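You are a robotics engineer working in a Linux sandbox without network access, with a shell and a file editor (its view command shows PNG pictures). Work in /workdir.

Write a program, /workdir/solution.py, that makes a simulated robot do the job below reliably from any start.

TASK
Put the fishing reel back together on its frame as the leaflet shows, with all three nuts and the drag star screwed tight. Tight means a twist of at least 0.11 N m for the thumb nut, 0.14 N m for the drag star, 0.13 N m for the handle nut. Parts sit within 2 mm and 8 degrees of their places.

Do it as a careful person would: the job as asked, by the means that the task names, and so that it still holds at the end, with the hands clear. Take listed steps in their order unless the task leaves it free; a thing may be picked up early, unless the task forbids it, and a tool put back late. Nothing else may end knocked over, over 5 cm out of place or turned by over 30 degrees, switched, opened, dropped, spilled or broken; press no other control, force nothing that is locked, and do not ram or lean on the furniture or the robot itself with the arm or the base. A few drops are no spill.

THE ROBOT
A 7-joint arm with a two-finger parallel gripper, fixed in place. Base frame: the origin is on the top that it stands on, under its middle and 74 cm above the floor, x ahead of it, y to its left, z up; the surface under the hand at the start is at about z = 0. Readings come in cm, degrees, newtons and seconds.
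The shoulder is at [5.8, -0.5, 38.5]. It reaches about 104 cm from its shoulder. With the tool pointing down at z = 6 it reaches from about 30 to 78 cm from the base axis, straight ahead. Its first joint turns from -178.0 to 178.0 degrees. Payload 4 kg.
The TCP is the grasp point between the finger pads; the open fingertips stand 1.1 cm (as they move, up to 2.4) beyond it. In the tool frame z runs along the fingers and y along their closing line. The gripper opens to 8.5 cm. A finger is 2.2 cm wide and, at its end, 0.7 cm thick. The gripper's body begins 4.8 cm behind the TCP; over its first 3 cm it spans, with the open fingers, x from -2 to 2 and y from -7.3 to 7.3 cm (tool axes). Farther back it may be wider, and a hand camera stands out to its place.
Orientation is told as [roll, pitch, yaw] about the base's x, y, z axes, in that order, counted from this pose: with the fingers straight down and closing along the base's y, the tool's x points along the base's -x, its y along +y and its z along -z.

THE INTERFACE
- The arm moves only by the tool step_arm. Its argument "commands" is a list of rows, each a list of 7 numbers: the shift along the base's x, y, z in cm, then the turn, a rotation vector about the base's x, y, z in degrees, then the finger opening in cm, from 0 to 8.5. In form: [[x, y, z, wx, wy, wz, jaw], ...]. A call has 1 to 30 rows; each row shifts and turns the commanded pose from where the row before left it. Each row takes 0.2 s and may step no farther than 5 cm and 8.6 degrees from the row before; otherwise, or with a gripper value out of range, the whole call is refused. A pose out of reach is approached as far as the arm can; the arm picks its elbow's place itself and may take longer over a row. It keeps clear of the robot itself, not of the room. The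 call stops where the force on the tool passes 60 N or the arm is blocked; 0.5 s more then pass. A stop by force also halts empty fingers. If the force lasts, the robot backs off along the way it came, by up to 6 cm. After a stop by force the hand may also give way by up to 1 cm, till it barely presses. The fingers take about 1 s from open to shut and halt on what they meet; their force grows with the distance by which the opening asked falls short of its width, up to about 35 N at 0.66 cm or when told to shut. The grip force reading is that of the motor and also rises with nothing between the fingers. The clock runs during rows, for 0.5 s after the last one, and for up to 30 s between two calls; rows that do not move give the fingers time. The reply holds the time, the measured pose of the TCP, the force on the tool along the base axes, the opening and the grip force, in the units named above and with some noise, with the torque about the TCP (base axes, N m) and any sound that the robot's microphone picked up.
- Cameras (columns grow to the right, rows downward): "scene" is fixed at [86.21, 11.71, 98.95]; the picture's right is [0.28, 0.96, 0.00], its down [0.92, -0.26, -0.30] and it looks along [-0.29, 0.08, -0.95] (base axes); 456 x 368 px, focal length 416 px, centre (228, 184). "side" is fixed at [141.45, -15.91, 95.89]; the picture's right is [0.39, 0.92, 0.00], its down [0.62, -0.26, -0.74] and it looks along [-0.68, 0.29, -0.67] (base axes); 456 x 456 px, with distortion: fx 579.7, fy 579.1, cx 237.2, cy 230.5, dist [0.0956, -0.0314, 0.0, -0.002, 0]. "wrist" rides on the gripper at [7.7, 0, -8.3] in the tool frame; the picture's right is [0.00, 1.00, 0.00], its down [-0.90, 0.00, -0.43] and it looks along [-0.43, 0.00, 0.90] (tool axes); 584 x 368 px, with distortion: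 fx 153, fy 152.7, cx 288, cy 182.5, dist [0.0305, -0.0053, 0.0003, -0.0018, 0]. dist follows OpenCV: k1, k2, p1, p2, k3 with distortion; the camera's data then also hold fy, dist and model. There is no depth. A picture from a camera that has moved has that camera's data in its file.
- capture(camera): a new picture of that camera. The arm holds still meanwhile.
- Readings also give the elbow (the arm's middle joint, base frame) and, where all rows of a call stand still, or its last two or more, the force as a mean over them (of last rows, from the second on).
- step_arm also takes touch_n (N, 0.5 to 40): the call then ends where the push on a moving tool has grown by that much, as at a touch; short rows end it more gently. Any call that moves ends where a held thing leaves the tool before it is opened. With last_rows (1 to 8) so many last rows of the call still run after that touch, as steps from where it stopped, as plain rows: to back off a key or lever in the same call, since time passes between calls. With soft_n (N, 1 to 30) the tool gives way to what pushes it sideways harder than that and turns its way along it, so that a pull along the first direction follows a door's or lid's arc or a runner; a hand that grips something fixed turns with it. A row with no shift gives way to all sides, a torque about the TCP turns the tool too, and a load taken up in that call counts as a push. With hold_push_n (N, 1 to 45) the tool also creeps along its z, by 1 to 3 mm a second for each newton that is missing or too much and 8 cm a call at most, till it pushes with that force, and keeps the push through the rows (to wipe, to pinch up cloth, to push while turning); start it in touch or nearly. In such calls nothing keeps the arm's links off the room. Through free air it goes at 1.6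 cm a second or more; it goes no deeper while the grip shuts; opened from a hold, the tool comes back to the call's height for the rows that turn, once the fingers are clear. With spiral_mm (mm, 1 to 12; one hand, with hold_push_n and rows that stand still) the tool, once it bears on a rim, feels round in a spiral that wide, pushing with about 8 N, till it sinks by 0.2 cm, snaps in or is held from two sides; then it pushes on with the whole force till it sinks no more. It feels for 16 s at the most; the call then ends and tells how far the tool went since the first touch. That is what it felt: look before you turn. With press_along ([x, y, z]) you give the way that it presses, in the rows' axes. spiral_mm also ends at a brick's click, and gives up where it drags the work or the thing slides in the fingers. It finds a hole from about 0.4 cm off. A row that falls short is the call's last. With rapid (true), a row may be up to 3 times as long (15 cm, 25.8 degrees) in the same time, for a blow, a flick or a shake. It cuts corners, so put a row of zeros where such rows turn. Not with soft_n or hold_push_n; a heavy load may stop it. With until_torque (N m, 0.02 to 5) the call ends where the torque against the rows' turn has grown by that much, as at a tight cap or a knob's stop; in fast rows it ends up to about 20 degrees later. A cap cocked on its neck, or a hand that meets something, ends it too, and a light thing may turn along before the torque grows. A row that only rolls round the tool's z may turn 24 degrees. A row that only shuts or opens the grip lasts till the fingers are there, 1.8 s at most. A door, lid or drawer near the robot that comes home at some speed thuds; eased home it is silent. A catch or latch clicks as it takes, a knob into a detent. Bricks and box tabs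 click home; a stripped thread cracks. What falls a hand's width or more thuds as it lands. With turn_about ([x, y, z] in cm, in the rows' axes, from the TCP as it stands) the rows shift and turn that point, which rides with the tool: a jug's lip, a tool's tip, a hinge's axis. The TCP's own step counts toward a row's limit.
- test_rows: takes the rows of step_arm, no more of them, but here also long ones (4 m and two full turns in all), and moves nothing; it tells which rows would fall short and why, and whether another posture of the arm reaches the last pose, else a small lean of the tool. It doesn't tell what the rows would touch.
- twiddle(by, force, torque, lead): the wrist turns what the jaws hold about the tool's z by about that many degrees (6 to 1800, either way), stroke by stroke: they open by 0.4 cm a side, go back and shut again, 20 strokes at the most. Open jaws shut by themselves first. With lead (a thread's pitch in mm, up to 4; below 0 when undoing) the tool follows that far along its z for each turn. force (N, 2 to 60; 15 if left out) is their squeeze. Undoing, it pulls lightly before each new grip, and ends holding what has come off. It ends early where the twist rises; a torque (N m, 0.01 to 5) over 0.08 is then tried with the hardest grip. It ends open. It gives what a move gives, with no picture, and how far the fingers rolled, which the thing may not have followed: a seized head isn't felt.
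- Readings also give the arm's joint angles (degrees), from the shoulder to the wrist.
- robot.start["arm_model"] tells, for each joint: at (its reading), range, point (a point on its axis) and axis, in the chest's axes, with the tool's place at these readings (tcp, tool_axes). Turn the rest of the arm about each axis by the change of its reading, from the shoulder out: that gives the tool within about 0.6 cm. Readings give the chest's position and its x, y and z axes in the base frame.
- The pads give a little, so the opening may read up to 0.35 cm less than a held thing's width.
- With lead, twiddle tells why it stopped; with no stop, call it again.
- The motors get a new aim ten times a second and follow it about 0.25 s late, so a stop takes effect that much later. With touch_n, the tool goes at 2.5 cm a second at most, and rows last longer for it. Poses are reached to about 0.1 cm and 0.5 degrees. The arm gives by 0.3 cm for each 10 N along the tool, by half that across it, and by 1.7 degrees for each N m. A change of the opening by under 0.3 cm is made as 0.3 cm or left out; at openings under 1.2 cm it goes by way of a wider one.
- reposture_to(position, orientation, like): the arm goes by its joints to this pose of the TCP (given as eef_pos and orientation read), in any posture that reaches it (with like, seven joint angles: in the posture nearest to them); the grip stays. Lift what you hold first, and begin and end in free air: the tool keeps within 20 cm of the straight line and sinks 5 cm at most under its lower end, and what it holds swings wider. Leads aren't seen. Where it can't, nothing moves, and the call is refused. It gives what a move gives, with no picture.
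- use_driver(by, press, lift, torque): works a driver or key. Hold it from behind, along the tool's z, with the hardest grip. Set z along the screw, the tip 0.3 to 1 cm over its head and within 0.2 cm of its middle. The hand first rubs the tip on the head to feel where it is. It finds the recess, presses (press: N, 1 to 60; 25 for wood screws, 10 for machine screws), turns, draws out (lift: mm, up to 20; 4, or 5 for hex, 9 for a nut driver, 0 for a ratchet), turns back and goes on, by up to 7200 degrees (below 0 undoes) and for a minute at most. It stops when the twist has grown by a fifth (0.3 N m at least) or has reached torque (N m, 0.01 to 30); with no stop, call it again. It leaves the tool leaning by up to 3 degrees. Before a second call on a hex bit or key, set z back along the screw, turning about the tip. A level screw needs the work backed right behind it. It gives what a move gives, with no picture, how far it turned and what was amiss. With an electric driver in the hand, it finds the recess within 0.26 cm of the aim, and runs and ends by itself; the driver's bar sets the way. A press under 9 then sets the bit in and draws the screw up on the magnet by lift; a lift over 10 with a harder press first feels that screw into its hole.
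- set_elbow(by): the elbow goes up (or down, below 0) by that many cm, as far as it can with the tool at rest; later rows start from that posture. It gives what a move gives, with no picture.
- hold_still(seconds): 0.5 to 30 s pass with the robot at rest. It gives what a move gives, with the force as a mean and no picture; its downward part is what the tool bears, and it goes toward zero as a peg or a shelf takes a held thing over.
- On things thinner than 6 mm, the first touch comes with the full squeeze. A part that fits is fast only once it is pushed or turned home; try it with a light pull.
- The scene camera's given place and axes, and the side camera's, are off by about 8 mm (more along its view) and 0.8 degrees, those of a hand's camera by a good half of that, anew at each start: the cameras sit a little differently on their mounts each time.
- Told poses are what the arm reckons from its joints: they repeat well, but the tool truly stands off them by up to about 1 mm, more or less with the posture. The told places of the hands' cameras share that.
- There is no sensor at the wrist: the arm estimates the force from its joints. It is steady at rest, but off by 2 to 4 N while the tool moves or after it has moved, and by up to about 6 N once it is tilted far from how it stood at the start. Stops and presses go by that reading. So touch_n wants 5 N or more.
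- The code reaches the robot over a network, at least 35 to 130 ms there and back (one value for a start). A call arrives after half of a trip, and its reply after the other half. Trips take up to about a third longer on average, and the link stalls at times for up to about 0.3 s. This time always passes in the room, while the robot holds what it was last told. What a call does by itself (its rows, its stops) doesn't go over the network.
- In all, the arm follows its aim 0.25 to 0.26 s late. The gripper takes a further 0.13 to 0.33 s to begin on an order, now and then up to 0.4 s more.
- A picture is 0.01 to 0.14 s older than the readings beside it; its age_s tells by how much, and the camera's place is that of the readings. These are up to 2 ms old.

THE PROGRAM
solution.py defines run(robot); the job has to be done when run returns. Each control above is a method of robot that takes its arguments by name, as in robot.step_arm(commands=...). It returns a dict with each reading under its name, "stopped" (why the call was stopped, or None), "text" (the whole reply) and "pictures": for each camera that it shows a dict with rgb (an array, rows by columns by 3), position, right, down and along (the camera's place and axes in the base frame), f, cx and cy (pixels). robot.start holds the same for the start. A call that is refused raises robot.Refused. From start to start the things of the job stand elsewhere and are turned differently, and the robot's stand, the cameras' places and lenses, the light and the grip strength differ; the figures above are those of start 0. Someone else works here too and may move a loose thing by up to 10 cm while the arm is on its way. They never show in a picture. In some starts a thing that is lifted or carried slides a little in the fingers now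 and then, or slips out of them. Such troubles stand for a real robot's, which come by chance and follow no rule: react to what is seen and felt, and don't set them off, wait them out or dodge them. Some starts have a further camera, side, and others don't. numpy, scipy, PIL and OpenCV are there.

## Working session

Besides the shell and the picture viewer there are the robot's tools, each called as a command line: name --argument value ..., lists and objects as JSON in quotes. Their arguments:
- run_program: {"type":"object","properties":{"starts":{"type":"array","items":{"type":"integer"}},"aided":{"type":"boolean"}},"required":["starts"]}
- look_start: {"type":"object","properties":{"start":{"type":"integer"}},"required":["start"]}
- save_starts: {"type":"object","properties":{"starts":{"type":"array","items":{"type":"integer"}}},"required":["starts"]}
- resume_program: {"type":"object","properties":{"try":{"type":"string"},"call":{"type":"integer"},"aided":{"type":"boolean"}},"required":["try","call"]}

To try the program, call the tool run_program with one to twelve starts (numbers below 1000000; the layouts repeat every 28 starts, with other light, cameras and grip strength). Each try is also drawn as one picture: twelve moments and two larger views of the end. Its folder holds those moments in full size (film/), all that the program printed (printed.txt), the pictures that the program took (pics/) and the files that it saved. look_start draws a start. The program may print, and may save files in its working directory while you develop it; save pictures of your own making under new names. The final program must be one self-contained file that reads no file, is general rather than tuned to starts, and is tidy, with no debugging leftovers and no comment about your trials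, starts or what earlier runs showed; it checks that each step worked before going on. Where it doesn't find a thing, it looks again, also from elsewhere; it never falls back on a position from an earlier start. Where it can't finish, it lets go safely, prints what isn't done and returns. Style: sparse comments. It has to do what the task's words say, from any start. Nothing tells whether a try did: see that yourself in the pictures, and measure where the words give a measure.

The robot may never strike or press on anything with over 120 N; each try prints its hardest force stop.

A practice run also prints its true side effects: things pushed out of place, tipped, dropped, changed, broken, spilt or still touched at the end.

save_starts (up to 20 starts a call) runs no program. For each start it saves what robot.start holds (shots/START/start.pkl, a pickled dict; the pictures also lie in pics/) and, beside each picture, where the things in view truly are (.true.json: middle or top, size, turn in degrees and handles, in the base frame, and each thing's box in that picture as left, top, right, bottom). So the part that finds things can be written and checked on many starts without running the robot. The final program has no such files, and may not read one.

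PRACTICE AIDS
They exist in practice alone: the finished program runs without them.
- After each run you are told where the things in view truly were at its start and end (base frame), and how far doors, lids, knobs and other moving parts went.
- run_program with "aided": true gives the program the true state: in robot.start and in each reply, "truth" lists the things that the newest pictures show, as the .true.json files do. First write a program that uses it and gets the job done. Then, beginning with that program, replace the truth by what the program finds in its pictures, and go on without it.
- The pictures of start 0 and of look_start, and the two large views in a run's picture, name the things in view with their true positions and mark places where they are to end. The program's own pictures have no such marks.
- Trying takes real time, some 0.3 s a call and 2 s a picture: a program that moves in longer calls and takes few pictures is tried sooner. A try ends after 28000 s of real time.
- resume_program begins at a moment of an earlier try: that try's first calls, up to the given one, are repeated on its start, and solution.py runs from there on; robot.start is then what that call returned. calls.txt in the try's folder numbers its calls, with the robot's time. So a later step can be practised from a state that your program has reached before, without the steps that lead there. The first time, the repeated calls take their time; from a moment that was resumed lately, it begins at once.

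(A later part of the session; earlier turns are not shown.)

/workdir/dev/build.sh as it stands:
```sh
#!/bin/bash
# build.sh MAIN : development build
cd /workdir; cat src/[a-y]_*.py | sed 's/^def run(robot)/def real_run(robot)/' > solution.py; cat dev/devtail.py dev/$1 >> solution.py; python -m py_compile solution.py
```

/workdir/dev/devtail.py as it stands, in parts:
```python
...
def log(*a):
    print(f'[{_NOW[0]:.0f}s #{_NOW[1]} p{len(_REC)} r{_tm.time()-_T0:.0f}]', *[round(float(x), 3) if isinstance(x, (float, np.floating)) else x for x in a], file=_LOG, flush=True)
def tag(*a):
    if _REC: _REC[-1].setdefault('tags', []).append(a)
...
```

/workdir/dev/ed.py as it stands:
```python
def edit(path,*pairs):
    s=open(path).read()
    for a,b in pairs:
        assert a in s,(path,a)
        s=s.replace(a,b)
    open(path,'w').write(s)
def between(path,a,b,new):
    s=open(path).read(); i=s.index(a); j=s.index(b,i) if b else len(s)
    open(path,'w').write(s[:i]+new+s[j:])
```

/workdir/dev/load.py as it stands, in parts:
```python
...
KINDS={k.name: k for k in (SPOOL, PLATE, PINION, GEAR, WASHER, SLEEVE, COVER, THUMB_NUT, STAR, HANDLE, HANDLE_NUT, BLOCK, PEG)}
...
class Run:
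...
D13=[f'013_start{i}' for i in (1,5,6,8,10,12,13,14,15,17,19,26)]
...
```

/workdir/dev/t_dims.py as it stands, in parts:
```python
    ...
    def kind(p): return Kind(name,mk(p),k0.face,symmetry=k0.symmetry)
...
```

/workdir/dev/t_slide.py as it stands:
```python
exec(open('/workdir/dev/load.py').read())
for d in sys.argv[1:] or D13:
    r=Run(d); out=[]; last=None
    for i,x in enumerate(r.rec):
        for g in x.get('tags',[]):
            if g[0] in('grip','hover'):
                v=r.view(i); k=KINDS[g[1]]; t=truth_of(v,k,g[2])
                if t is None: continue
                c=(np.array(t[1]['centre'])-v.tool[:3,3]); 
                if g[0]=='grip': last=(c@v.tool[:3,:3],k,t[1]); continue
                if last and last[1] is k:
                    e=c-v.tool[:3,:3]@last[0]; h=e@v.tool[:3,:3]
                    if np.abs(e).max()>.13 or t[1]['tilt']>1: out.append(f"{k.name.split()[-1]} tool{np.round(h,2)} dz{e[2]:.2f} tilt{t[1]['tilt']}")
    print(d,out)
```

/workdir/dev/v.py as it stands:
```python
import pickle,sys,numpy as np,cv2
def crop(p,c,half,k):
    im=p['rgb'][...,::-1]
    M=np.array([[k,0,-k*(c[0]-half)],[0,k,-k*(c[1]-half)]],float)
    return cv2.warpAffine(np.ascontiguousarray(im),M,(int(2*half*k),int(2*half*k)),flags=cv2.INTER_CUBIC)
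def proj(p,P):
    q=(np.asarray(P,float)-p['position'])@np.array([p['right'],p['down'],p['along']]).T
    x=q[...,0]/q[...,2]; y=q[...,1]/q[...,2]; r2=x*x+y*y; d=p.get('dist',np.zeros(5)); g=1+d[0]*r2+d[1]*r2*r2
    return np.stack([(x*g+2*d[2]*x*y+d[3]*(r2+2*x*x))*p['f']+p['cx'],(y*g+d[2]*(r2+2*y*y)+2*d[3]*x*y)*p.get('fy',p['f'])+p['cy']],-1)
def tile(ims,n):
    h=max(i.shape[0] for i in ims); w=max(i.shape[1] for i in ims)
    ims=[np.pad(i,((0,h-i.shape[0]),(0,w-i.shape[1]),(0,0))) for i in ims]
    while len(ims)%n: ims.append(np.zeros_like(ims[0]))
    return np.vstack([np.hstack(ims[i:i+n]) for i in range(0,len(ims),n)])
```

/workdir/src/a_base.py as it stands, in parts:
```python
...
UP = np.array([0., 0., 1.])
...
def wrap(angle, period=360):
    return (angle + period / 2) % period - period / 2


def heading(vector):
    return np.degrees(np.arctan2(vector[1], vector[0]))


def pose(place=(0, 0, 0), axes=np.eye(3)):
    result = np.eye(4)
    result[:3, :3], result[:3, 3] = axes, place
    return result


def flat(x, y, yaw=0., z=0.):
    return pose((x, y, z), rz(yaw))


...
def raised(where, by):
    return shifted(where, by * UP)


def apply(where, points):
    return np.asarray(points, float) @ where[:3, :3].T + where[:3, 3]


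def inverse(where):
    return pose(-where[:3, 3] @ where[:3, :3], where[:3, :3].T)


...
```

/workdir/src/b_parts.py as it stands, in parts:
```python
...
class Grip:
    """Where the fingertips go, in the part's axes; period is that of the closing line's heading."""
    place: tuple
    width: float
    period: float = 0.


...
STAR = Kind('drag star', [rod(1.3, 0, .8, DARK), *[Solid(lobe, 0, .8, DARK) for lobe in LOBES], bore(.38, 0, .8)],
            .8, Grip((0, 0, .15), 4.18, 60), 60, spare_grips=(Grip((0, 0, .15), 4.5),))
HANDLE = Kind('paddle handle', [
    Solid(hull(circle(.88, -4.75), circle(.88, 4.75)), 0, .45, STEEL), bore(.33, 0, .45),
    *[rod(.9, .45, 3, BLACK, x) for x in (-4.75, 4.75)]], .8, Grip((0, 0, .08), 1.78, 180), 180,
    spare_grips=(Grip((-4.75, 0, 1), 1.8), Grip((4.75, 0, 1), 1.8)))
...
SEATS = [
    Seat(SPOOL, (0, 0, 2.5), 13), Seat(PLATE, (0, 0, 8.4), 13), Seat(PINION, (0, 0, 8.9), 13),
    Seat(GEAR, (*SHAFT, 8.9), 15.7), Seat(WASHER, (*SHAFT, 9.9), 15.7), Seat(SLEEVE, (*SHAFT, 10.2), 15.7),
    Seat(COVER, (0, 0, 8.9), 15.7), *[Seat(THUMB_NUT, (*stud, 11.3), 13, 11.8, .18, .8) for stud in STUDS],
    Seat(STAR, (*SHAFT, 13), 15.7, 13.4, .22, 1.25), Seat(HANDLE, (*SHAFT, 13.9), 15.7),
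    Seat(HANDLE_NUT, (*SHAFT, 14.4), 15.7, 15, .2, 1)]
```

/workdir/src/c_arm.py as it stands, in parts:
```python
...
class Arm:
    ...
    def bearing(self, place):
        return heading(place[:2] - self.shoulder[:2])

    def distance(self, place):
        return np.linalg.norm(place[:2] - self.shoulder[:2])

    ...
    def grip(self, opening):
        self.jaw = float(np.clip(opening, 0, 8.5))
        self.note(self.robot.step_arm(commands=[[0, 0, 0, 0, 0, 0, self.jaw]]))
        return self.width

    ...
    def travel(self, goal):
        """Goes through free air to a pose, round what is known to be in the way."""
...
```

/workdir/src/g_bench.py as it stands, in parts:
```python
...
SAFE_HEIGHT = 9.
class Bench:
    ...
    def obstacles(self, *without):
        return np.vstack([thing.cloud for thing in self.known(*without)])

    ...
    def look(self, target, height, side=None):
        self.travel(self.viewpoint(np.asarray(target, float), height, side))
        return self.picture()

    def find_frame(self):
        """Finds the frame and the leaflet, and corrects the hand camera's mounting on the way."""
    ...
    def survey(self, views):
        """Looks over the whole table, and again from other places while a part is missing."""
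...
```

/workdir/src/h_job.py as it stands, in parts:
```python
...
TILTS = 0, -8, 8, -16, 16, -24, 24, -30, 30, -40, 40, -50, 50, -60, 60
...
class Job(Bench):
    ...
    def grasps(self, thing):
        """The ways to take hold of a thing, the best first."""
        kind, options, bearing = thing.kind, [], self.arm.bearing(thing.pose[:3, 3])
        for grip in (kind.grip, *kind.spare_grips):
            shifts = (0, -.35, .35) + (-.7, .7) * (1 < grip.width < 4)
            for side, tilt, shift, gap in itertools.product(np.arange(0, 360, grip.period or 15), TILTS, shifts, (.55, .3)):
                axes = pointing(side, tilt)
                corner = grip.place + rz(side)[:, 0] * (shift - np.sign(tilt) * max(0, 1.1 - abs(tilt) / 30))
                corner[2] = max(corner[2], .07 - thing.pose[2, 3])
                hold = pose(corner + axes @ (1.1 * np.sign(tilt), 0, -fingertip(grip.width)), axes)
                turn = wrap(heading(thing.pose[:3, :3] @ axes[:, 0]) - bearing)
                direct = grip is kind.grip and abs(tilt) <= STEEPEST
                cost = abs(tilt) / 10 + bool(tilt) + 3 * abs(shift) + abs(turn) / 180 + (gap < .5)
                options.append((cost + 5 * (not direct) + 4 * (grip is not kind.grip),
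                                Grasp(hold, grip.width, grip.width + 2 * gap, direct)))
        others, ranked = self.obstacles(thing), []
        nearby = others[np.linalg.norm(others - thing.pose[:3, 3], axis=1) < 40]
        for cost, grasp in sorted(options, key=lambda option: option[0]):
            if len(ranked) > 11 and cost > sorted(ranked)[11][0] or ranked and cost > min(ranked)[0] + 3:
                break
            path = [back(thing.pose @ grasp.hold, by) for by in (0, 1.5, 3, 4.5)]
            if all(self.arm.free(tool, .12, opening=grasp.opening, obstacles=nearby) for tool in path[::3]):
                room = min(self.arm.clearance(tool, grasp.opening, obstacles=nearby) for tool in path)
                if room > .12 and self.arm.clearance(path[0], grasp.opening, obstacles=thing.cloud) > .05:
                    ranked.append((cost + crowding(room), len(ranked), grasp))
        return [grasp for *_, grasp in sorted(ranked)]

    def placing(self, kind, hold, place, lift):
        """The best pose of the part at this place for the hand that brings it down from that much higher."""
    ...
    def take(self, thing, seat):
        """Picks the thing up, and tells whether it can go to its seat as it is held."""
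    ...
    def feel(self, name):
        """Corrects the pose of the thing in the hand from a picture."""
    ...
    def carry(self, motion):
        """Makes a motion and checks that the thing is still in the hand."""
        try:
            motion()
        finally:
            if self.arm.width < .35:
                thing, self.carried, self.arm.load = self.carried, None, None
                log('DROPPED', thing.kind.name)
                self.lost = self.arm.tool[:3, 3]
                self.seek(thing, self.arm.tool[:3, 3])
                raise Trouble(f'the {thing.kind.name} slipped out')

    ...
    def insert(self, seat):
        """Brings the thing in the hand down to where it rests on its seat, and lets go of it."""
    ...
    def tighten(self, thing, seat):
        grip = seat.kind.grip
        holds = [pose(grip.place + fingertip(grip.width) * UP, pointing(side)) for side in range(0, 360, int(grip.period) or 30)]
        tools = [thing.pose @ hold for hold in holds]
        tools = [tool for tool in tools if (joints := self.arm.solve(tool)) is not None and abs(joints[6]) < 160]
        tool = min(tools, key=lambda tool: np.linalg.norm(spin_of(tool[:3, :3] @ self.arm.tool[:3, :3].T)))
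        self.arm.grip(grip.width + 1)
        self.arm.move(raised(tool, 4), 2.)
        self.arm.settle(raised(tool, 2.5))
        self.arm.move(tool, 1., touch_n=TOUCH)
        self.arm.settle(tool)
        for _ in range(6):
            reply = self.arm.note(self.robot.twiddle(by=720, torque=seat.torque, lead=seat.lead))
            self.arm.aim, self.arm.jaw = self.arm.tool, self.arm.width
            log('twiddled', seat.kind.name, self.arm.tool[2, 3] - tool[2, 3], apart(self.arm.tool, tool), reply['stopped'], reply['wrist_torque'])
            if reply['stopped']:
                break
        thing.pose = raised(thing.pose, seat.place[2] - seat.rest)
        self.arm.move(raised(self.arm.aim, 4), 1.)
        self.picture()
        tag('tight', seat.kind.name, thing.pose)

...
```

```bash
cd /workdir; python - <<'EOF'
exec(open('/workdir/dev/load.py').read())
for d in D13:
    r=Run(d); F=r.x['frame']; T={}
    for x in r.rec:
        for t in x['truth'] or []: T.setdefault(t['name'],[]).append(t)
    names=[n for n in T if n not in KINDS]
    fr=[n for n in names if 'frame' in n]
    out=[]
    for n in fr+['side cover','drag star','paddle handle','handle nut']:
        for t in (T[n][0],T[n][-1]) if n in fr else (T[n][-1],):
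            c=apply(inverse(F),t['centre']); out.append(f"{n.split()[-1]} {np.round(c[:2],2)} y{wrap(t['yaw']-heading(F[:3,0]),180):.0f} t{t['tilt']}")
    print(d[9:],' | '.join(out))
print(names); print(T[fr[0]][0]); print(T['paddle handle'][-1])
EOF
```

```text
1 cover [ 0.16 -0.33] y-0 t0 | star [ 16.6  -16.09] y81 t0 | handle [35.5  11.34] y-37 t0 | nut [12.05 -0.78] y-5 t0
5 cover [ 0.   -0.32] y-0 t0 | star [-0.   -2.72] y4 t0 | handle [-0.   -2.72] y-0 t0 | nut [-0.   -2.72] y25 t0
6 cover [ 0.08 -0.28] y-0 t0 | star [-0.07 -2.68] y61 t0 | handle [ 0.   -2.75] y-0 t0 | nut [-0.07 -2.68] y-39 t0
8 cover [ 0.   -0.38] y-1 t0 | star [40.8  19.31] y-65 t0 | handle [ 10.6  -18.18] y49 t0 | nut [ 23.7  -11.98] y-54 t0
10 cover [-0.05 -0.44] y-0 t0 | star [-0.12 -2.77] y77 t0 | handle [-0.19 -2.7 ] y-28 t0 | nut [-0.12 -2.77] y-67 t0
12 cover [ 0.08 -0.44] y-1 t0 | star [ 0.17 -2.84] y3 t0 | handle [18.5   5.89] y-74 t89 | nut [-12.94  -4.98] y-78 t0
13 cover [ 0.05 -0.42] y1 t0 | star [-0.14 -2.72] y34 t0 | handle [-0.14 -2.82] y0 t0 | nut [-0.14 -2.72] y-59 t0
14 cover [ 0.18 -0.25] y-0 t0 | star [ 0.07 -2.75] y78 t0 | handle [ 0.17 -2.65] y-0 t0 | nut [ 0.07 -2.75] y-64 t0
15 cover [ 0.07 -0.47] y-0 t0 | star [-0.14 -2.87] y-86 t0 | handle [-0.24 -2.87] y-0 t0 | nut [-0.14 -2.87] y-4 t0
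17 cover [ 0.13 -0.25] y-1 t0 | star [-0.08 -2.55] y32 t0 | handle [ 0.02 -2.55] y-0 t0 | nut [-0.08 -2.55] y26 t0
19 cover [ 0.06 -0.38] y1 t0 | star [ 0.08 -2.78] y2 t0 | handle [-0.61 15.92] y0 t89 | nut [-14.8   14.96] y-29 t0
26 cover [-0.07 -0.36] y1 t0 | star [-0.07 -2.76] y17 t0 | handle [ 29.95 -27.9 ] y85 t0 | nut [-12.02  -6.63] y-3 t0
['leaflet']Traceback (most recent call last):
  File "<stdin>", line 13, in <module>
IndexError: list index out of range
```

```bash
cd /workdir; python - <<'EOF'
import sys; sys.path.insert(0,'dev')
from ed import *
edit('src/b_parts.py',
('''    """Where the fingertips go, in the part's axes; period is that of the closing line's heading."""
    place: tuple
    width: float
    period: float = 0.
''','''    """Where the fingertips go in the part's axes, the headings that the hand may have there and how far it may tilt."""
    place: tuple
    width: float
    sides: range = range(0, 360, 15)
    steepest: float = 180.
'''),
(".8, Grip((0, 0, .15), 4.18, 60), 60, spare_grips=(Grip((0, 0, .15), 4.5),))", ".8, Grip((0, 0, .05), 4.18, range(0, 360, 60), 0), 60,\n            spare_grips=(Grip((0, 0, .05), 4.5, range(30, 360, 60)),))"),
("Grip((0, 0, .08), 1.78, 180)","Grip((0, 0, 0), 1.78, range(0, 360, 180))"))
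edit('src/h_job.py',
("itertools.product(np.arange(0, 360, grip.period or 15), TILTS, shifts, (.55, .3)):","itertools.product(grip.sides, [t for t in TILTS if abs(t) <= grip.steepest], shifts, (.55, .3)):"),
(".07 - thing.pose[2, 3]","-thing.pose[2, 3]"),
("for side in range(0, 360, int(grip.period) or 30)]","for side in grip.sides]"))
EOF
cat > dev/m_drop.py <<'EOF'

EXTRA = {}
def dev_main(robot):
    job = Job(robot); EXTRA.update(lens=job.lens)
    views = job.find_frame(); EXTRA.update(mount=job.mount, frame=job.frame, leaflet=job.leaflet)
    job.survey(views)
    HANDLE.grip, HANDLE.spare_grips = Grip((4.75, 0, .1), 1.8), (Grip((-4.75, 0, .1), 1.8),)
    rng = np.random.default_rng(int(abs(job.frame[0, 3]) * 100)); used = []
    for seat, thing in zip(SEATS, job.things):
        for _ in range(3):
            try:
                job.take(thing, seat); break
            except Trouble as e:
                log('TROUBLE', e)
        if not job.carried: continue
        try:
            hold = inverse(job.held)
            for k in range(2):
                others = job.obstacles()
                spots = [s for s in job.spots if 35 < job.arm.distance(s) < 66 and -40 < job.arm.bearing(s) < 65]
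                spot = max(spots, key=lambda s: min([np.linalg.norm((others - s)[:, :2], axis=1).min()] + [np.linalg.norm(u - s) * .8 for u in used]))
                goal = job.placing(thing.kind, hold, pose(spot + UP * rng.uniform(6, 19)) if k else raised(job.frame, 17), 1.5)
                job.carry(lambda: job.travel(goal @ hold))
                job.feel('hover')
            job.arm.grip(job.arm.width + 1.2); job.carried = job.arm.load = None; used.append(spot)
            log('LETGO', thing.kind.name, goal[:3, 3])
            job.arm.floor = SAFE_HEIGHT
            for turn in (70, -70):
                job.look(spot, 27, job.arm.bearing(spot) + turn); tag('fallen', thing.kind.name, goal)
            job.arm.floor = 0
            ts = [t for t in _TRUTH if t['name'] == thing.kind.name]
            if ts:
                t = min(ts, key=lambda t: np.linalg.norm(np.array(t['centre'][:2]) - spot[:2]))
                log('FELL', t); used.append(np.r_[t['centre'][:2], 0])
                job.look(used[-1], 20); tag('lying', thing.kind.name, goal)
                thing.pose = flat(*t['centre'][:2])
        except Trouble as e:
            log('TROUBLE', e)
            if job.carried: job.arm.grip(8); job.carried = job.arm.load = None
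        thing.fitted = True
        job.missing = lambda: []
    print('all done')
EOF
sed -i 's/self.seek(thing, self.arm.tool\[:3, 3\])/pass/' src/h_job.py; dev/build.sh m_drop.py
```

```text
(no output)
```

run_program --starts '[1,8,11,12,19,20,21,23,25,18,3,7]' --aided true

```text
start 1: the program ran to its end; ended at 727 s after 343 calls; force stops 0; side effects: none; picture: runs/014_start1/film.png
truly, at the start (base frame, cm): line spool middle [44.7, 31.0, 4.1], turned -170.0 degrees; bridge plate middle [52.5, 60.2, 3.7], turned -137.0 degrees; pinion middle [17.5, 41.7, 0.7], turned 156.0 degrees; main gear middle [36.0, 63.7, 0.5], turned 85.0 degrees; drag washer middle [34.6, 53.3, 1.7], turned -68.0 degrees; drag sleeve middle [20.8, 26.4, 1.4], turned -158.0 degrees; side cover middle [29.8, 2.8, 1.9], turned -124.0 degrees; paddle handle middle [45.4, -10.4, 1.6], turned 53.0 degrees; thumb nut middle [20.8, 33.6, 0.8], turned -112.0 degrees; thumb nut middle [36.6, -9.4, 0.8], turned 126.0 degrees; drag star middle [18.1, 9.2, 0.5], turned -4.0 degrees; handle nut middle [33.2, 13.0, 0.9], turned 85.0 degrees; spool block middle [42.0, 44.0, 0.7], turned -90.0 degrees; washer peg middle [34.6, 53.3, 1.1], turned -68.0 degrees
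truly, at the end (base frame, cm): line spool middle [60.9, -35.0, 4.1], turned 110.0 degrees; bridge plate middle [67.0, -15.1, 3.7], turned 160.0 degrees; pinion middle [22.3, -42.9, 0.7], turned 124.0 degrees; main gear middle [51.0, -23.4, 0.5], turned 4.0 degrees; drag washer middle [27.4, 42.6, 0.2], turned -64.0 degrees; drag sleeve middle [43.6, 5.7, 1.4], turned -172.0 degrees; side cover middle [34.5, -21.3, 1.9], turned -155.0 degrees; paddle handle middle [45.4, 14.6, 1.6], turned 82.0 degrees; thumb nut middle [48.9, -35.0, 0.8], turned 135.0 degrees; thumb nut middle [64.1, -26.0, 0.8], turned 148.0 degrees; drag star middle [58.1, -11.1, 0.5], turned -43.0 degrees; handle nut middle [53.7, -31.0, 0.9], turned 43.0 degrees
all done

start 8: the program ran to its end; ended at 660 s after 329 calls; force stops 0; side effects: surf bridge on the floor; surf gear was dropped, not set down; surf spool was dropped, not set down; surf bridge was dropped, not set down; surf cover was dropped, not set down; picture: runs/014_start8/film.png
truly, at the start (base frame, cm): line spool middle [12.5, 53.7, 4.1], turned 79.0 degrees; bridge plate middle [17.7, 24.7, 3.7], turned 101.0 degrees; pinion middle [29.3, 40.1, 0.7], turned 46.0 degrees; main gear middle [31.6, 23.8, 0.5], turned -155.0 degrees; drag washer middle [12.1, 36.8, 1.7], turned 30.0 degrees; drag sleeve middle [85.2, 24.7, 1.4], turned -59.0 degrees; side cover middle [58.0, 39.2, 1.9], turned 134.0 degrees; paddle handle middle [50.6, 15.8, 1.6], turned 49.0 degrees; thumb nut middle [52.8, 24.0, 0.8], turned -12.0 degrees; thumb nut middle [56.5, 29.8, 0.8], turned 0.0 degrees; drag star middle [81.1, 51.5, 0.5], turned -37.0 degrees; handle nut middle [63.7, 22.0, 0.9], turned 126.0 degrees
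truly, at the end (base frame, cm): line spool middle [78.7, -0.1, 2.9], turned -77.0 degrees; bridge plate middle [64.9, -37.2, -70.3], turned 87.0 degrees; pinion middle [64.6, 11.5, 0.7], turned 11.0 degrees; main gear middle [39.5, 20.0, 0.5], turned -126.0 degrees; drag washer middle [42.3, -4.4, 0.2], turned -72.0 degrees; drag sleeve middle [68.7, 23.1, 1.4], turned -67.0 degrees; side cover middle [61.3, 0.9, 1.9], turned 90.0 degrees; paddle handle middle [55.3, 8.3, 1.6], turned 3.0 degrees; thumb nut middle [70.0, 7.0, 0.8], turned -19.0 degrees; thumb nut middle [38.2, 9.0, 0.9], turned -27.0 degrees; drag star middle [45.9, 2.0, 0.5], turned -7.0 degrees; handle nut middle [67.0, 13.0, 0.9], turned 114.0 degrees
all done

start 11: the program ran to its end; ended at 654 s after 332 calls; force stops 0; side effects: surf crank was dropped, not set down; surf cover was dropped, not set down; surf spool was dropped, not set down; picture: runs/014_start11/film.png
truly, at the start (base frame, cm): line spool middle [29.0, 12.6, 4.1], turned -3.0 degrees; bridge plate middle [19.4, 38.9, 3.7], turned -57.0 degrees; pinion middle [74.9, 33.8, 0.7], turned -44.0 degrees; main gear middle [49.7, 18.6, 0.5], turned -2.0 degrees; drag washer middle [30.9, 25.0, 1.7], turned -9.0 degrees; drag sleeve middle [67.2, 8.1, 1.4], turned 99.0 degrees; side cover middle [62.9, 42.5, 1.9], turned -43.0 degrees; paddle handle middle [94.7, 22.4, 1.6], turned -150.0 degrees; thumb nut middle [58.1, 21.3, 0.8], turned -41.0 degrees; thumb nut middle [64.6, 25.1, 0.8], turned -165.0 degrees; drag star middle [92.9, 41.1, 0.5], turned 104.0 degrees; handle nut middle [48.2, 37.6, 0.9], turned -123.0 degrees; spool block middle [36.0, 37.0, 0.7], turned 0.0 degrees; washer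 peg middle [30.9, 25.0, 1.1], turned -9.0 degrees
truly, at the end (base frame, cm): 
all done

start 12: the program ran to its end; ended at 575 s after 309 calls; force stops 0; side effects: surf nut on the floor; picture: runs/014_start12/film.png
truly, at the start (base frame, cm): line spool middle [50.0, 37.9, 4.1], turned -82.0 degrees; bridge plate middle [19.5, 52.7, 3.7], turned -90.0 degrees; pinion middle [34.4, 37.3, 0.7], turned -146.0 degrees; main gear middle [48.8, 18.4, 0.5], turned 157.0 degrees; drag washer middle [16.1, 34.6, 1.7], turned 15.0 degrees; drag sleeve middle [72.8, 11.7, 1.4], turned -71.0 degrees; side cover middle [47.4, 8.4, 1.9], turned 61.0 degrees; paddle handle middle [78.0, 38.5, 1.6], turned -128.0 degrees; thumb nut middle [86.6, 15.6, 0.8], turned -136.0 degrees; thumb nut middle [62.6, 23.8, 0.8], turned -8.0 degrees; drag star middle [60.0, 31.2, 0.5], turned 175.0 degrees; handle nut middle [32.0, 24.0, 0.9], turned -78.0 degrees; spool block middle [26.0, 37.0, 0.7], turned 0.0 degrees; leaflet middle [49.3, 61.5, 13.3], turned -6.0 degrees; washer peg middle [16.1, 34.6, 1.1], turned 15.0 degrees
truly, at the end (base frame, cm): 
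all done

start 19: the program ran to its end; ended at 621 s after 308 calls; force stops 0; side effects: surf nut on the floor; surf crank was dropped, not set down; surf spool was dropped, not set down; surf bridge was dropped, not set down; picture: runs/014_start19/film.png
truly, at the start (base frame, cm): line spool middle [20.0, 34.0, 4.6], turned 12.0 degrees; bridge plate middle [2.6, 42.6, 3.7], turned 116.0 degrees; pinion middle [30.6, 29.3, 0.7], turned 97.0 degrees; main gear middle [34.5, 21.5, 0.5], turned -74.0 degrees; drag washer middle [17.4, 18.0, 1.7], turned -37.0 degrees; drag sleeve middle [39.0, 49.0, 1.4], turned -22.0 degrees; side cover middle [51.3, 46.3, 1.9], turned 163.0 degrees; paddle handle middle [53.8, 19.9, 1.6], turned 141.0 degrees; thumb nut middle [42.5, 42.7, 0.8], turned 83.0 degrees; thumb nut middle [57.0, 30.9, 0.8], turned 56.0 degrees; drag star middle [64.7, 23.9, 0.5], turned 161.0 degrees; handle nut middle [25.2, 49.0, 0.9], turned -29.0 degrees; spool block middle [20.0, 34.0, 0.7], turned 12.0 degrees; leaflet middle [40.0, 63.9, 13.3], turned 0.0 degrees; washer peg middle [17.4, 18.0, 1.1], turned -37.0 degrees
truly, at the end (base frame, cm): 
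all done

start 20: the program ran to its end; ended at 635 s after 312 calls; force stops 0; side effects: none; picture: runs/014_start20/film.png
truly, at the start (base frame, cm): line spool middle [43.6, 57.4, 4.1], turned -136.0 degrees; bridge plate middle [18.9, 29.5, 3.7], turned 10.0 degrees; pinion middle [44.8, 32.5, 0.7], turned 22.0 degrees; main gear middle [33.6, 45.2, 0.5], turned -62.0 degrees; drag washer middle [22.4, 49.1, 1.7], turned -109.0 degrees; drag sleeve middle [25.2, 15.0, 1.4], turned 16.0 degrees; side cover middle [43.4, 0.8, 1.9], turned 60.0 degrees; paddle handle middle [34.4, 12.5, 1.6], turned -3.0 degrees; thumb nut middle [37.4, 37.2, 0.8], turned 39.0 degrees; thumb nut middle [36.9, -14.4, 0.8], turned -58.0 degrees; drag star middle [28.3, -0.1, 0.5], turned 79.0 degrees; handle nut middle [46.4, 27.4, 0.9], turned 77.0 degrees
truly, at the end (base frame, cm): line spool middle [60.9, -34.9, 4.1], turned 135.0 degrees; bridge plate middle [67.8, -8.6, 3.7], turned -59.0 degrees; pinion middle [42.9, -29.0, 0.7], turned -62.0 degrees; main gear middle [53.2, -11.4, 0.5], turned 82.0 degrees; drag washer middle [25.9, 57.7, 0.2], turned -106.0 degrees; drag sleeve middle [58.0, 9.5, 1.4], turned 25.0 degrees; side cover middle [62.8, -24.9, 1.9], turned 58.0 degrees; paddle handle middle [35.4, 11.4, 1.6], turned 14.0 degrees; thumb nut middle [50.4, 19.2, 0.8], turned -121.0 degrees; thumb nut middle [34.8, -14.2, 0.9], turned 91.0 degrees; drag star middle [46.3, 18.7, 0.5], turned 93.0 degrees; handle nut middle [66.2, 13.0, 1.1], turned -34.0 degrees; leaflet middle [63.3, 37.5, 13.3], turned -80.0 degrees; spool block middle [42.0, 44.0, 0.7], turned -90.0 degrees
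all done

start 21: the program ran to its end; ended at 660 s after 327 calls; force stops 0; side effects: surf crank was dropped, not set down; surf bridge was dropped, not set down; surf spool was dropped, not set down; picture: runs/014_start21/film.png
truly, at the start (base frame, cm): line spool middle [53.9, 25.5, 4.1], turned -11.0 degrees; bridge plate middle [18.3, 23.0, 3.7], turned -159.0 degrees; pinion middle [45.4, 8.7, 0.7], turned -121.0 degrees; main gear middle [50.8, 0.4, 0.5], turned -54.0 degrees; drag washer middle [29.2, 11.6, 1.7], turned 12.0 degrees; drag sleeve middle [71.9, 9.9, 1.4], turned 3.0 degrees; side cover middle [75.0, 21.1, 1.9], turned 85.0 degrees; paddle handle middle [87.9, 3.7, 1.6], turned 138.0 degrees; thumb nut middle [68.5, 1.6, 0.8], turned 15.0 degrees; thumb nut middle [78.7, 8.4, 0.8], turned -146.0 degrees; drag star middle [75.5, -13.0, 0.5], turned 18.0 degrees; handle nut middle [62.0, 24.3, 0.9], turned -5.0 degrees
truly, at the end (base frame, cm): line spool middle [36.9, -21.9, 4.1], turned -82.0 degrees; bridge plate middle [64.3, -19.8, 3.7], turned 105.0 degrees; pinion middle [42.9, -10.1, 0.7], turned -171.0 degrees; main gear middle [57.8, -7.4, 0.5], turned -69.0 degrees; drag washer middle [48.8, -19.0, 0.2], turned -44.0 degrees; drag sleeve middle [66.8, -7.2, 1.4], turned -55.0 degrees; side cover middle [62.6, -0.9, 1.9], turned 82.0 degrees; paddle handle middle [39.8, -9.1, 1.6], turned 113.0 degrees; thumb nut middle [47.7, -14.3, 0.9], turned 173.0 degrees; thumb nut middle [55.0, -16.0, 0.8], turned -143.0 degrees; drag star middle [43.1, -4.0, 0.5], turned 36.0 degrees; handle nut middle [70.0, 2.0, 0.9], turned -51.0 degrees; spool block middle [36.0, 22.0, 0.7], turned 0.0 degrees; washer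 peg middle [29.2, 11.6, 1.1], turned 12.0 degrees; leaflet middle [52.0, 44.0, 13.3], turned 3.0 degrees
all done

start 23: the program ran to its end; ended at 694 s after 328 calls; force stops 0; side effects: surf bridge was dropped, not set down; surf gear was dropped, not set down; surf cover was dropped, not set down; surf spool was dropped, not set down; picture: runs/014_start23/film.png
truly, at the start (base frame, cm): line spool middle [67.0, -21.4, 4.1], turned 171.0 degrees; bridge plate middle [70.7, -36.7, 3.7], turned -37.0 degrees; pinion middle [64.7, -10.1, 0.7], turned -108.0 degrees; main gear middle [76.4, -10.0, 0.5], turned -25.0 degrees; drag washer middle [77.4, -29.5, 1.7], turned 158.0 degrees; drag sleeve middle [30.3, 2.3, 1.4], turned 17.0 degrees; side cover middle [63.1, 8.3, 1.9], turned 136.0 degrees; paddle handle middle [25.8, 14.1, 1.6], turned -10.0 degrees; thumb nut middle [57.9, -12.1, 0.8], turned 115.0 degrees; thumb nut middle [42.3, 30.5, 0.8], turned 156.0 degrees; drag star middle [43.5, 21.6, 0.5], turned 19.0 degrees; handle nut middle [37.4, 0.2, 0.9], turned 119.0 degrees; leaflet middle [30.5, -25.6, 13.3], turned 138.0 degrees; spool block middle [58.0, -25.5, 0.7], turned 135.0 degrees
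truly, at the end (base frame, cm): line spool middle [32.3, 53.6, 4.1], turned -91.0 degrees; bridge plate middle [63.3, 32.3, 3.7], turned 42.0 degrees; pinion middle [23.3, 35.6, 0.7], turned -41.0 degrees; main gear middle [47.3, 44.5, 0.5], turned 43.0 degrees; drag washer middle [32.0, 26.7, 0.2], turned -136.0 degrees; drag sleeve middle [36.2, 42.7, 1.4], turned 68.0 degrees; side cover middle [82.1, -2.5, 1.9], turned 20.0 degrees; paddle handle middle [65.4, 20.3, 1.6], turned 50.0 degrees; thumb nut middle [56.3, 17.6, 0.8], turned 131.0 degrees; thumb nut middle [46.9, 33.4, 0.9], turned 141.0 degrees; drag star middle [39.2, 13.1, 0.5], turned 7.0 degrees; handle nut middle [44.3, 53.7, 0.9], turned 147.0 degrees
all done

start 25: the program ran to its end; ended at 1195 s after 533 calls; force stops 0; side effects: surf nut on the floor; picture: runs/014_start25/film.png
truly, at the start (base frame, cm): line spool middle [42.1, -1.9, 4.1], turned 87.0 degrees; bridge plate middle [17.2, 27.2, 3.7], turned 111.0 degrees; pinion middle [61.7, 13.1, 0.7], turned -63.0 degrees; main gear middle [38.8, 10.4, 0.5], turned 25.0 degrees; drag washer middle [17.6, -8.7, 1.7], turned -35.0 degrees; drag sleeve middle [53.4, -12.0, 1.4], turned 40.0 degrees; side cover middle [65.7, 22.8, 1.9], turned -101.0 degrees; paddle handle middle [67.2, -2.7, 1.6], turned 112.0 degrees; thumb nut middle [74.2, 1.9, 0.8], turned 174.0 degrees; thumb nut middle [83.6, 4.1, 0.8], turned 70.0 degrees; drag star middle [90.0, 1.3, 0.5], turned 150.0 degrees; handle nut middle [57.2, 0.3, 0.9], turned -161.0 degrees; leaflet middle [47.4, 42.0, 13.3], turned -3.0 degrees; spool block middle [31.0, 17.0, 0.7], turned 0.0 degrees
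truly, at the end (base frame, cm): line spool middle [37.9, -4.8, 2.9], turned 125.0 degrees; bridge plate middle [37.0, -26.7, 3.7], turned 7.0 degrees; pinion middle [62.0, -32.0, 0.7], turned -13.0 degrees; main gear middle [41.0, -12.1, 0.5], turned -6.0 degrees; drag washer middle [53.4, -24.2, 0.2], turned -28.0 degrees; drag sleeve middle [63.6, -21.6, 1.4], turned 67.0 degrees; side cover middle [42.6, 24.0, 1.9], turned -90.0 degrees; paddle handle middle [47.9, -22.4, 1.6], turned 83.0 degrees; thumb nut middle [71.1, 9.0, 0.8], turned -148.0 degrees; thumb nut middle [5.0, -12.1, -73.2], turned 76.0 degrees; drag star middle [53.8, 23.7, 0.5], turned -37.0 degrees; handle nut middle [68.8, -14.6, 1.0], turned -165.0 degrees; spool block middle [31.0, 17.0, 0.7], turned 0.0 degrees
all done

start 18: the program ran to its end; ended at 617 s after 319 calls; force stops 0; side effects: surf spool was dropped, not set down; surf crank was dropped, not set down; surf gear was dropped, not set down; picture: runs/014_start18/film.png
truly, at the start (base frame, cm): line spool middle [33.6, 16.5, 4.1], turned 96.0 degrees; bridge plate middle [16.3, 40.7, 3.7], turned -159.0 degrees; pinion middle [53.5, 9.0, 0.7], turned 127.0 degrees; main gear middle [39.8, 29.4, 0.5], turned 69.0 degrees; drag washer middle [27.7, 26.9, 1.7], turned 8.0 degrees; drag sleeve middle [57.4, 21.6, 1.4], turned -125.0 degrees; side cover middle [68.3, 17.8, 1.9], turned 128.0 degrees; paddle handle middle [67.6, 45.6, 1.6], turned -163.0 degrees; thumb nut middle [80.1, 23.9, 0.8], turned 6.0 degrees; thumb nut middle [47.7, 21.8, 0.8], turned -142.0 degrees; drag star middle [83.6, 35.0, 0.5], turned 44.0 degrees; handle nut middle [56.1, 41.1, 0.9], turned 104.0 degrees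; washer peg middle [27.7, 26.9, 1.1], turned 8.0 degrees; spool block middle [36.0, 37.0, 0.7], turned 0.0 degrees
truly, at the end (base frame, cm): 
all done

start 3: the program ran to its end; ended at 721 s after 359 calls; force stops 0; side effects: none; picture: runs/014_start3/film.png
truly, at the start (base frame, cm): line spool middle [46.2, 44.8, 4.1], turned -29.0 degrees; bridge plate middle [84.4, 20.5, 3.7], turned -100.0 degrees; pinion middle [27.0, 23.1, 0.7], turned -65.0 degrees; main gear middle [62.3, 55.2, 0.5], turned 37.0 degrees; drag washer middle [78.2, 50.0, 1.7], turned 163.0 degrees; drag sleeve middle [35.5, 47.9, 1.4], turned -134.0 degrees; side cover middle [0.4, 35.8, 1.9], turned -155.0 degrees; paddle handle middle [25.2, 60.8, 1.6], turned -73.0 degrees; thumb nut middle [32.8, 32.7, 0.8], turned 166.0 degrees; thumb nut middle [34.2, 55.7, 0.8], turned -78.0 degrees; drag star middle [28.0, 45.4, 0.5], turned -156.0 degrees; handle nut middle [54.5, 36.0, 0.9], turned -84.0 degrees
truly, at the end (base frame, cm): 
all done

start 7: the program ran to its end; ended at 677 s after 329 calls; force stops 0; side effects: surf cover was dropped, not set down; surf bridge was dropped, not set down; surf spool was dropped, not set down; surf crank was dropped, not set down; picture: runs/014_start7/film.png
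truly, at the start (base frame, cm): line spool middle [29.1, 28.0, 4.1], turned -128.0 degrees; bridge plate middle [33.4, 46.5, 3.7], turned -147.0 degrees; pinion middle [38.5, 15.8, 0.7], turned 26.0 degrees; main gear middle [15.6, 50.6, 0.5], turned 110.0 degrees; drag washer middle [11.1, 29.4, 1.7], turned 2.0 degrees; drag sleeve middle [17.4, 29.6, 1.4], turned -27.0 degrees; side cover middle [77.6, 37.1, 1.9], turned 144.0 degrees; paddle handle middle [77.9, 16.6, 1.6], turned -99.0 degrees; thumb nut middle [30.4, 35.4, 0.8], turned -34.0 degrees; thumb nut middle [50.5, 9.9, 0.8], turned 106.0 degrees; drag star middle [61.0, 38.6, 0.5], turned 108.0 degrees; handle nut middle [47.0, 50.7, 0.9], turned 134.0 degrees
truly, at the end (base frame, cm): line spool middle [64.0, -2.1, 4.1], turned -163.0 degrees; bridge plate middle [50.2, 31.0, 1.1], turned -3.0 degrees; pinion middle [44.4, -5.3, 0.7], turned 23.0 degrees; main gear middle [61.1, 6.0, 0.5], turned -64.0 degrees; drag washer middle [54.2, 0.4, 0.2], turned 110.0 degrees; drag sleeve middle [66.6, 2.7, 1.4], turned -144.0 degrees; side cover middle [44.7, 10.7, 1.9], turned 94.0 degrees; paddle handle middle [51.2, 23.5, 1.6], turned 163.0 degrees; thumb nut middle [67.7, 12.9, 0.9], turned -116.0 degrees; thumb nut middle [62.4, 27.6, 0.9], turned 143.0 degrees; drag star middle [63.2, 29.3, 1.6], turned 107.0 degrees; handle nut middle [58.8, 15.5, 1.0], turned 134.0 degrees; spool block middle [21.0, 42.0, 0.7], turned 0.0 degrees; washer peg middle [11.1, 29.4, 1.1], turned 2.0 degrees
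all done
```

```bash
cd /workdir; D=$(for s in 1 8 11 12 19 20 21 23 25 18 3 7; do echo 014_start$s; done); python dev/t_slide.py $D | cut -c1-600; grep -H "TROUBLE\|DROPPED\|SEEK" runs/014_start*/log.txt | sed 's/runs.014_//; s/.log.txt//' | cut -c1-120; python - <<'EOF'
import re,glob,ast,collections,numpy as np
R=collections.defaultdict(list)
for f in glob.glob('/workdir/runs/014_start*/log.txt'):
    g=None
    for l in open(f):
        if 'LETGO' in l: g=[float(x) for x in re.findall(r'-?\d+\.?\d*',l.split('LETGO')[1])]
        if 'FELL' in l:
            t=ast.literal_eval(l.split('FELL ')[1]); R[t['name']].append(f"{t['tilt']}({np.hypot(t['centre'][0]-g[0],t['centre'][1]-g[1]):.0f})")
for k,v in R.items(): print(k,' '.join(v))
EOF
```

```text
014_start1 []
014_start8 ['star tool[-0.09 -0.06  0.11] dz-0.14 tilt0']
014_start11 ['plate tool[ 0.   -0.15  0.03] dz-0.03 tilt0', 'washer tool[-0.14 -0.03 -0.01] dz0.01 tilt0']
014_start12 ['pinion tool[-0.01  0.01  0.17] dz-0.17 tilt1', 'pinion tool[0.03 0.05 0.21] dz-0.21 tilt1', 'star tool[0.01 0.08 0.07] dz-0.07 tilt4']
014_start19 ['spool tool[ 0.2  -0.12  0.26] dz-0.26 tilt0', 'plate tool[ 0.17 -0.1   0.38] dz-0.38 tilt2']
014_start20 ['washer tool[ 0.   -0.04 -0.15] dz0.15 tilt0', 'star tool[-0.01  0.03  0.3 ] dz-0.30 tilt0']
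014_start21 ['plate tool[0.06 0.15 0.12] dz-0.13 tilt0', 'plate tool[0.06 0.16 0.11] dz-0.11 tilt0', 'washer tool[0.13 0.09 0.07] dz-0.08 tilt0', 'handle tool[-0.01  0.06  0.01] dz-0.01 tilt2', 'handle tool[0.07 0.01 0.05] dz-0.02 tilt2']
014_start23 ['spool tool[-0.03 -0.18  0.01] dz-0.01 tilt0', 'washer tool[ 0.   -0.05  0.14] dz-0.13 tilt0', 'washer tool[ 0.02 -0.15  0.11] dz-0.09 tilt0']
014_start25 ['star tool[ 0.12 -0.02  0.08] dz-0.02 tilt0']
014_start18 []
014_start3 []
014_start7 ['spool tool[-0.08 -0.02  0.03] dz-0.03 tilt2', 'spool tool[-0.19  0.01  0.08] dz-0.08 tilt2', 'nut tool[ 0.13 -0.06 -0.01] dz-0.00 tilt1']
start12:[275s #128 p42 r479] DROPPED main gear
start12:[275s #128 p42 r479] TROUBLE the main gear slipped out
start12:[344s #171 p54 r573] DROPPED drag sleeve
start12:[344s #171 p54 r573] TROUBLE the drag sleeve slipped out
start12:[365s #187 p57 r600] DROPPED side cover
start12:[365s #187 p57 r600] TROUBLE the side cover slipped out
start20:[471s #223 p75 r762] DROPPED thumb nut
start20:[471s #223 p75 r762] TROUBLE the thumb nut slipped out
start20:[587s #285 p94 r902] DROPPED paddle handle
start20:[587s #285 p94 r902] TROUBLE the paddle handle slipped out
start25:[121s #36 p17 r264] TROUBLE the line spool has moved
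start25:[123s #38 p18 r272] SEEK line spool [42.17 -1.97  0.  ]
start25:[395s #144 p68 r622] TROUBLE the line spool was not found
start25:[662s #246 p116 r920] TROUBLE the line spool was not found
start3:[354s #164 p54 r620] TROUBLE the drag sleeve has moved
start3:[356s #166 p55 r623] SEEK drag sleeve [35.61 47.84  0.  ]
start3:[498s #243 p79 r792] SEEK thumb nut [34.31 55.62  0.  ]
line spool 0(0) 0(0) 0(0) 0(0) 0(0) 0(0) 0(0) 0(0) 0(0) 0(0) 0(0)
bridge plate 0(3) 0(3) 0(7) 0(2) 0(2) 0(37) 0(1) 0(1) 135(14) 0(2) 0(1) 0(2)
pinion 90(6) 0(0) 0(1) 90(25) 0(0) 0(0) 90(2) 0(3) 180(2) 0(4) 0(0)
main gear 0(0) 0(0) 0(0) 0(4) 180(1) 0(0) 180(4) 180(6) 180(3)
drag washer 0(0) 0(0) 0(1) 0(8) 0(0) 0(2) 0(26) 180(1) 0(8)
drag sleeve 0(7) 0(0) 0(2) 0(7) 0(4) 0(5) 105(8) 0(5)
side cover 0(2) 0(2) 0(2) 0(0) 180(11) 0(4) 0(2) 0(2)
thumb nut 0(0) 0(36) 0(0) 90(5) 0(0) 0(0) 0(0) 90(2) 0(0) 53(1) 90(3) 90(13) 0(0) 0(19) 90(14) 90(3)
drag star 180(1) 0(0) 0(0) 180(4) 0(3) 35(2) 0(4)
paddle handle 0(5) 0(8) 0(2) 0(1) 0(3) 0(5)
handle nut 90(1) 0(0) 0(9) 0(0) 0(0) 90(7) 135(6)
```

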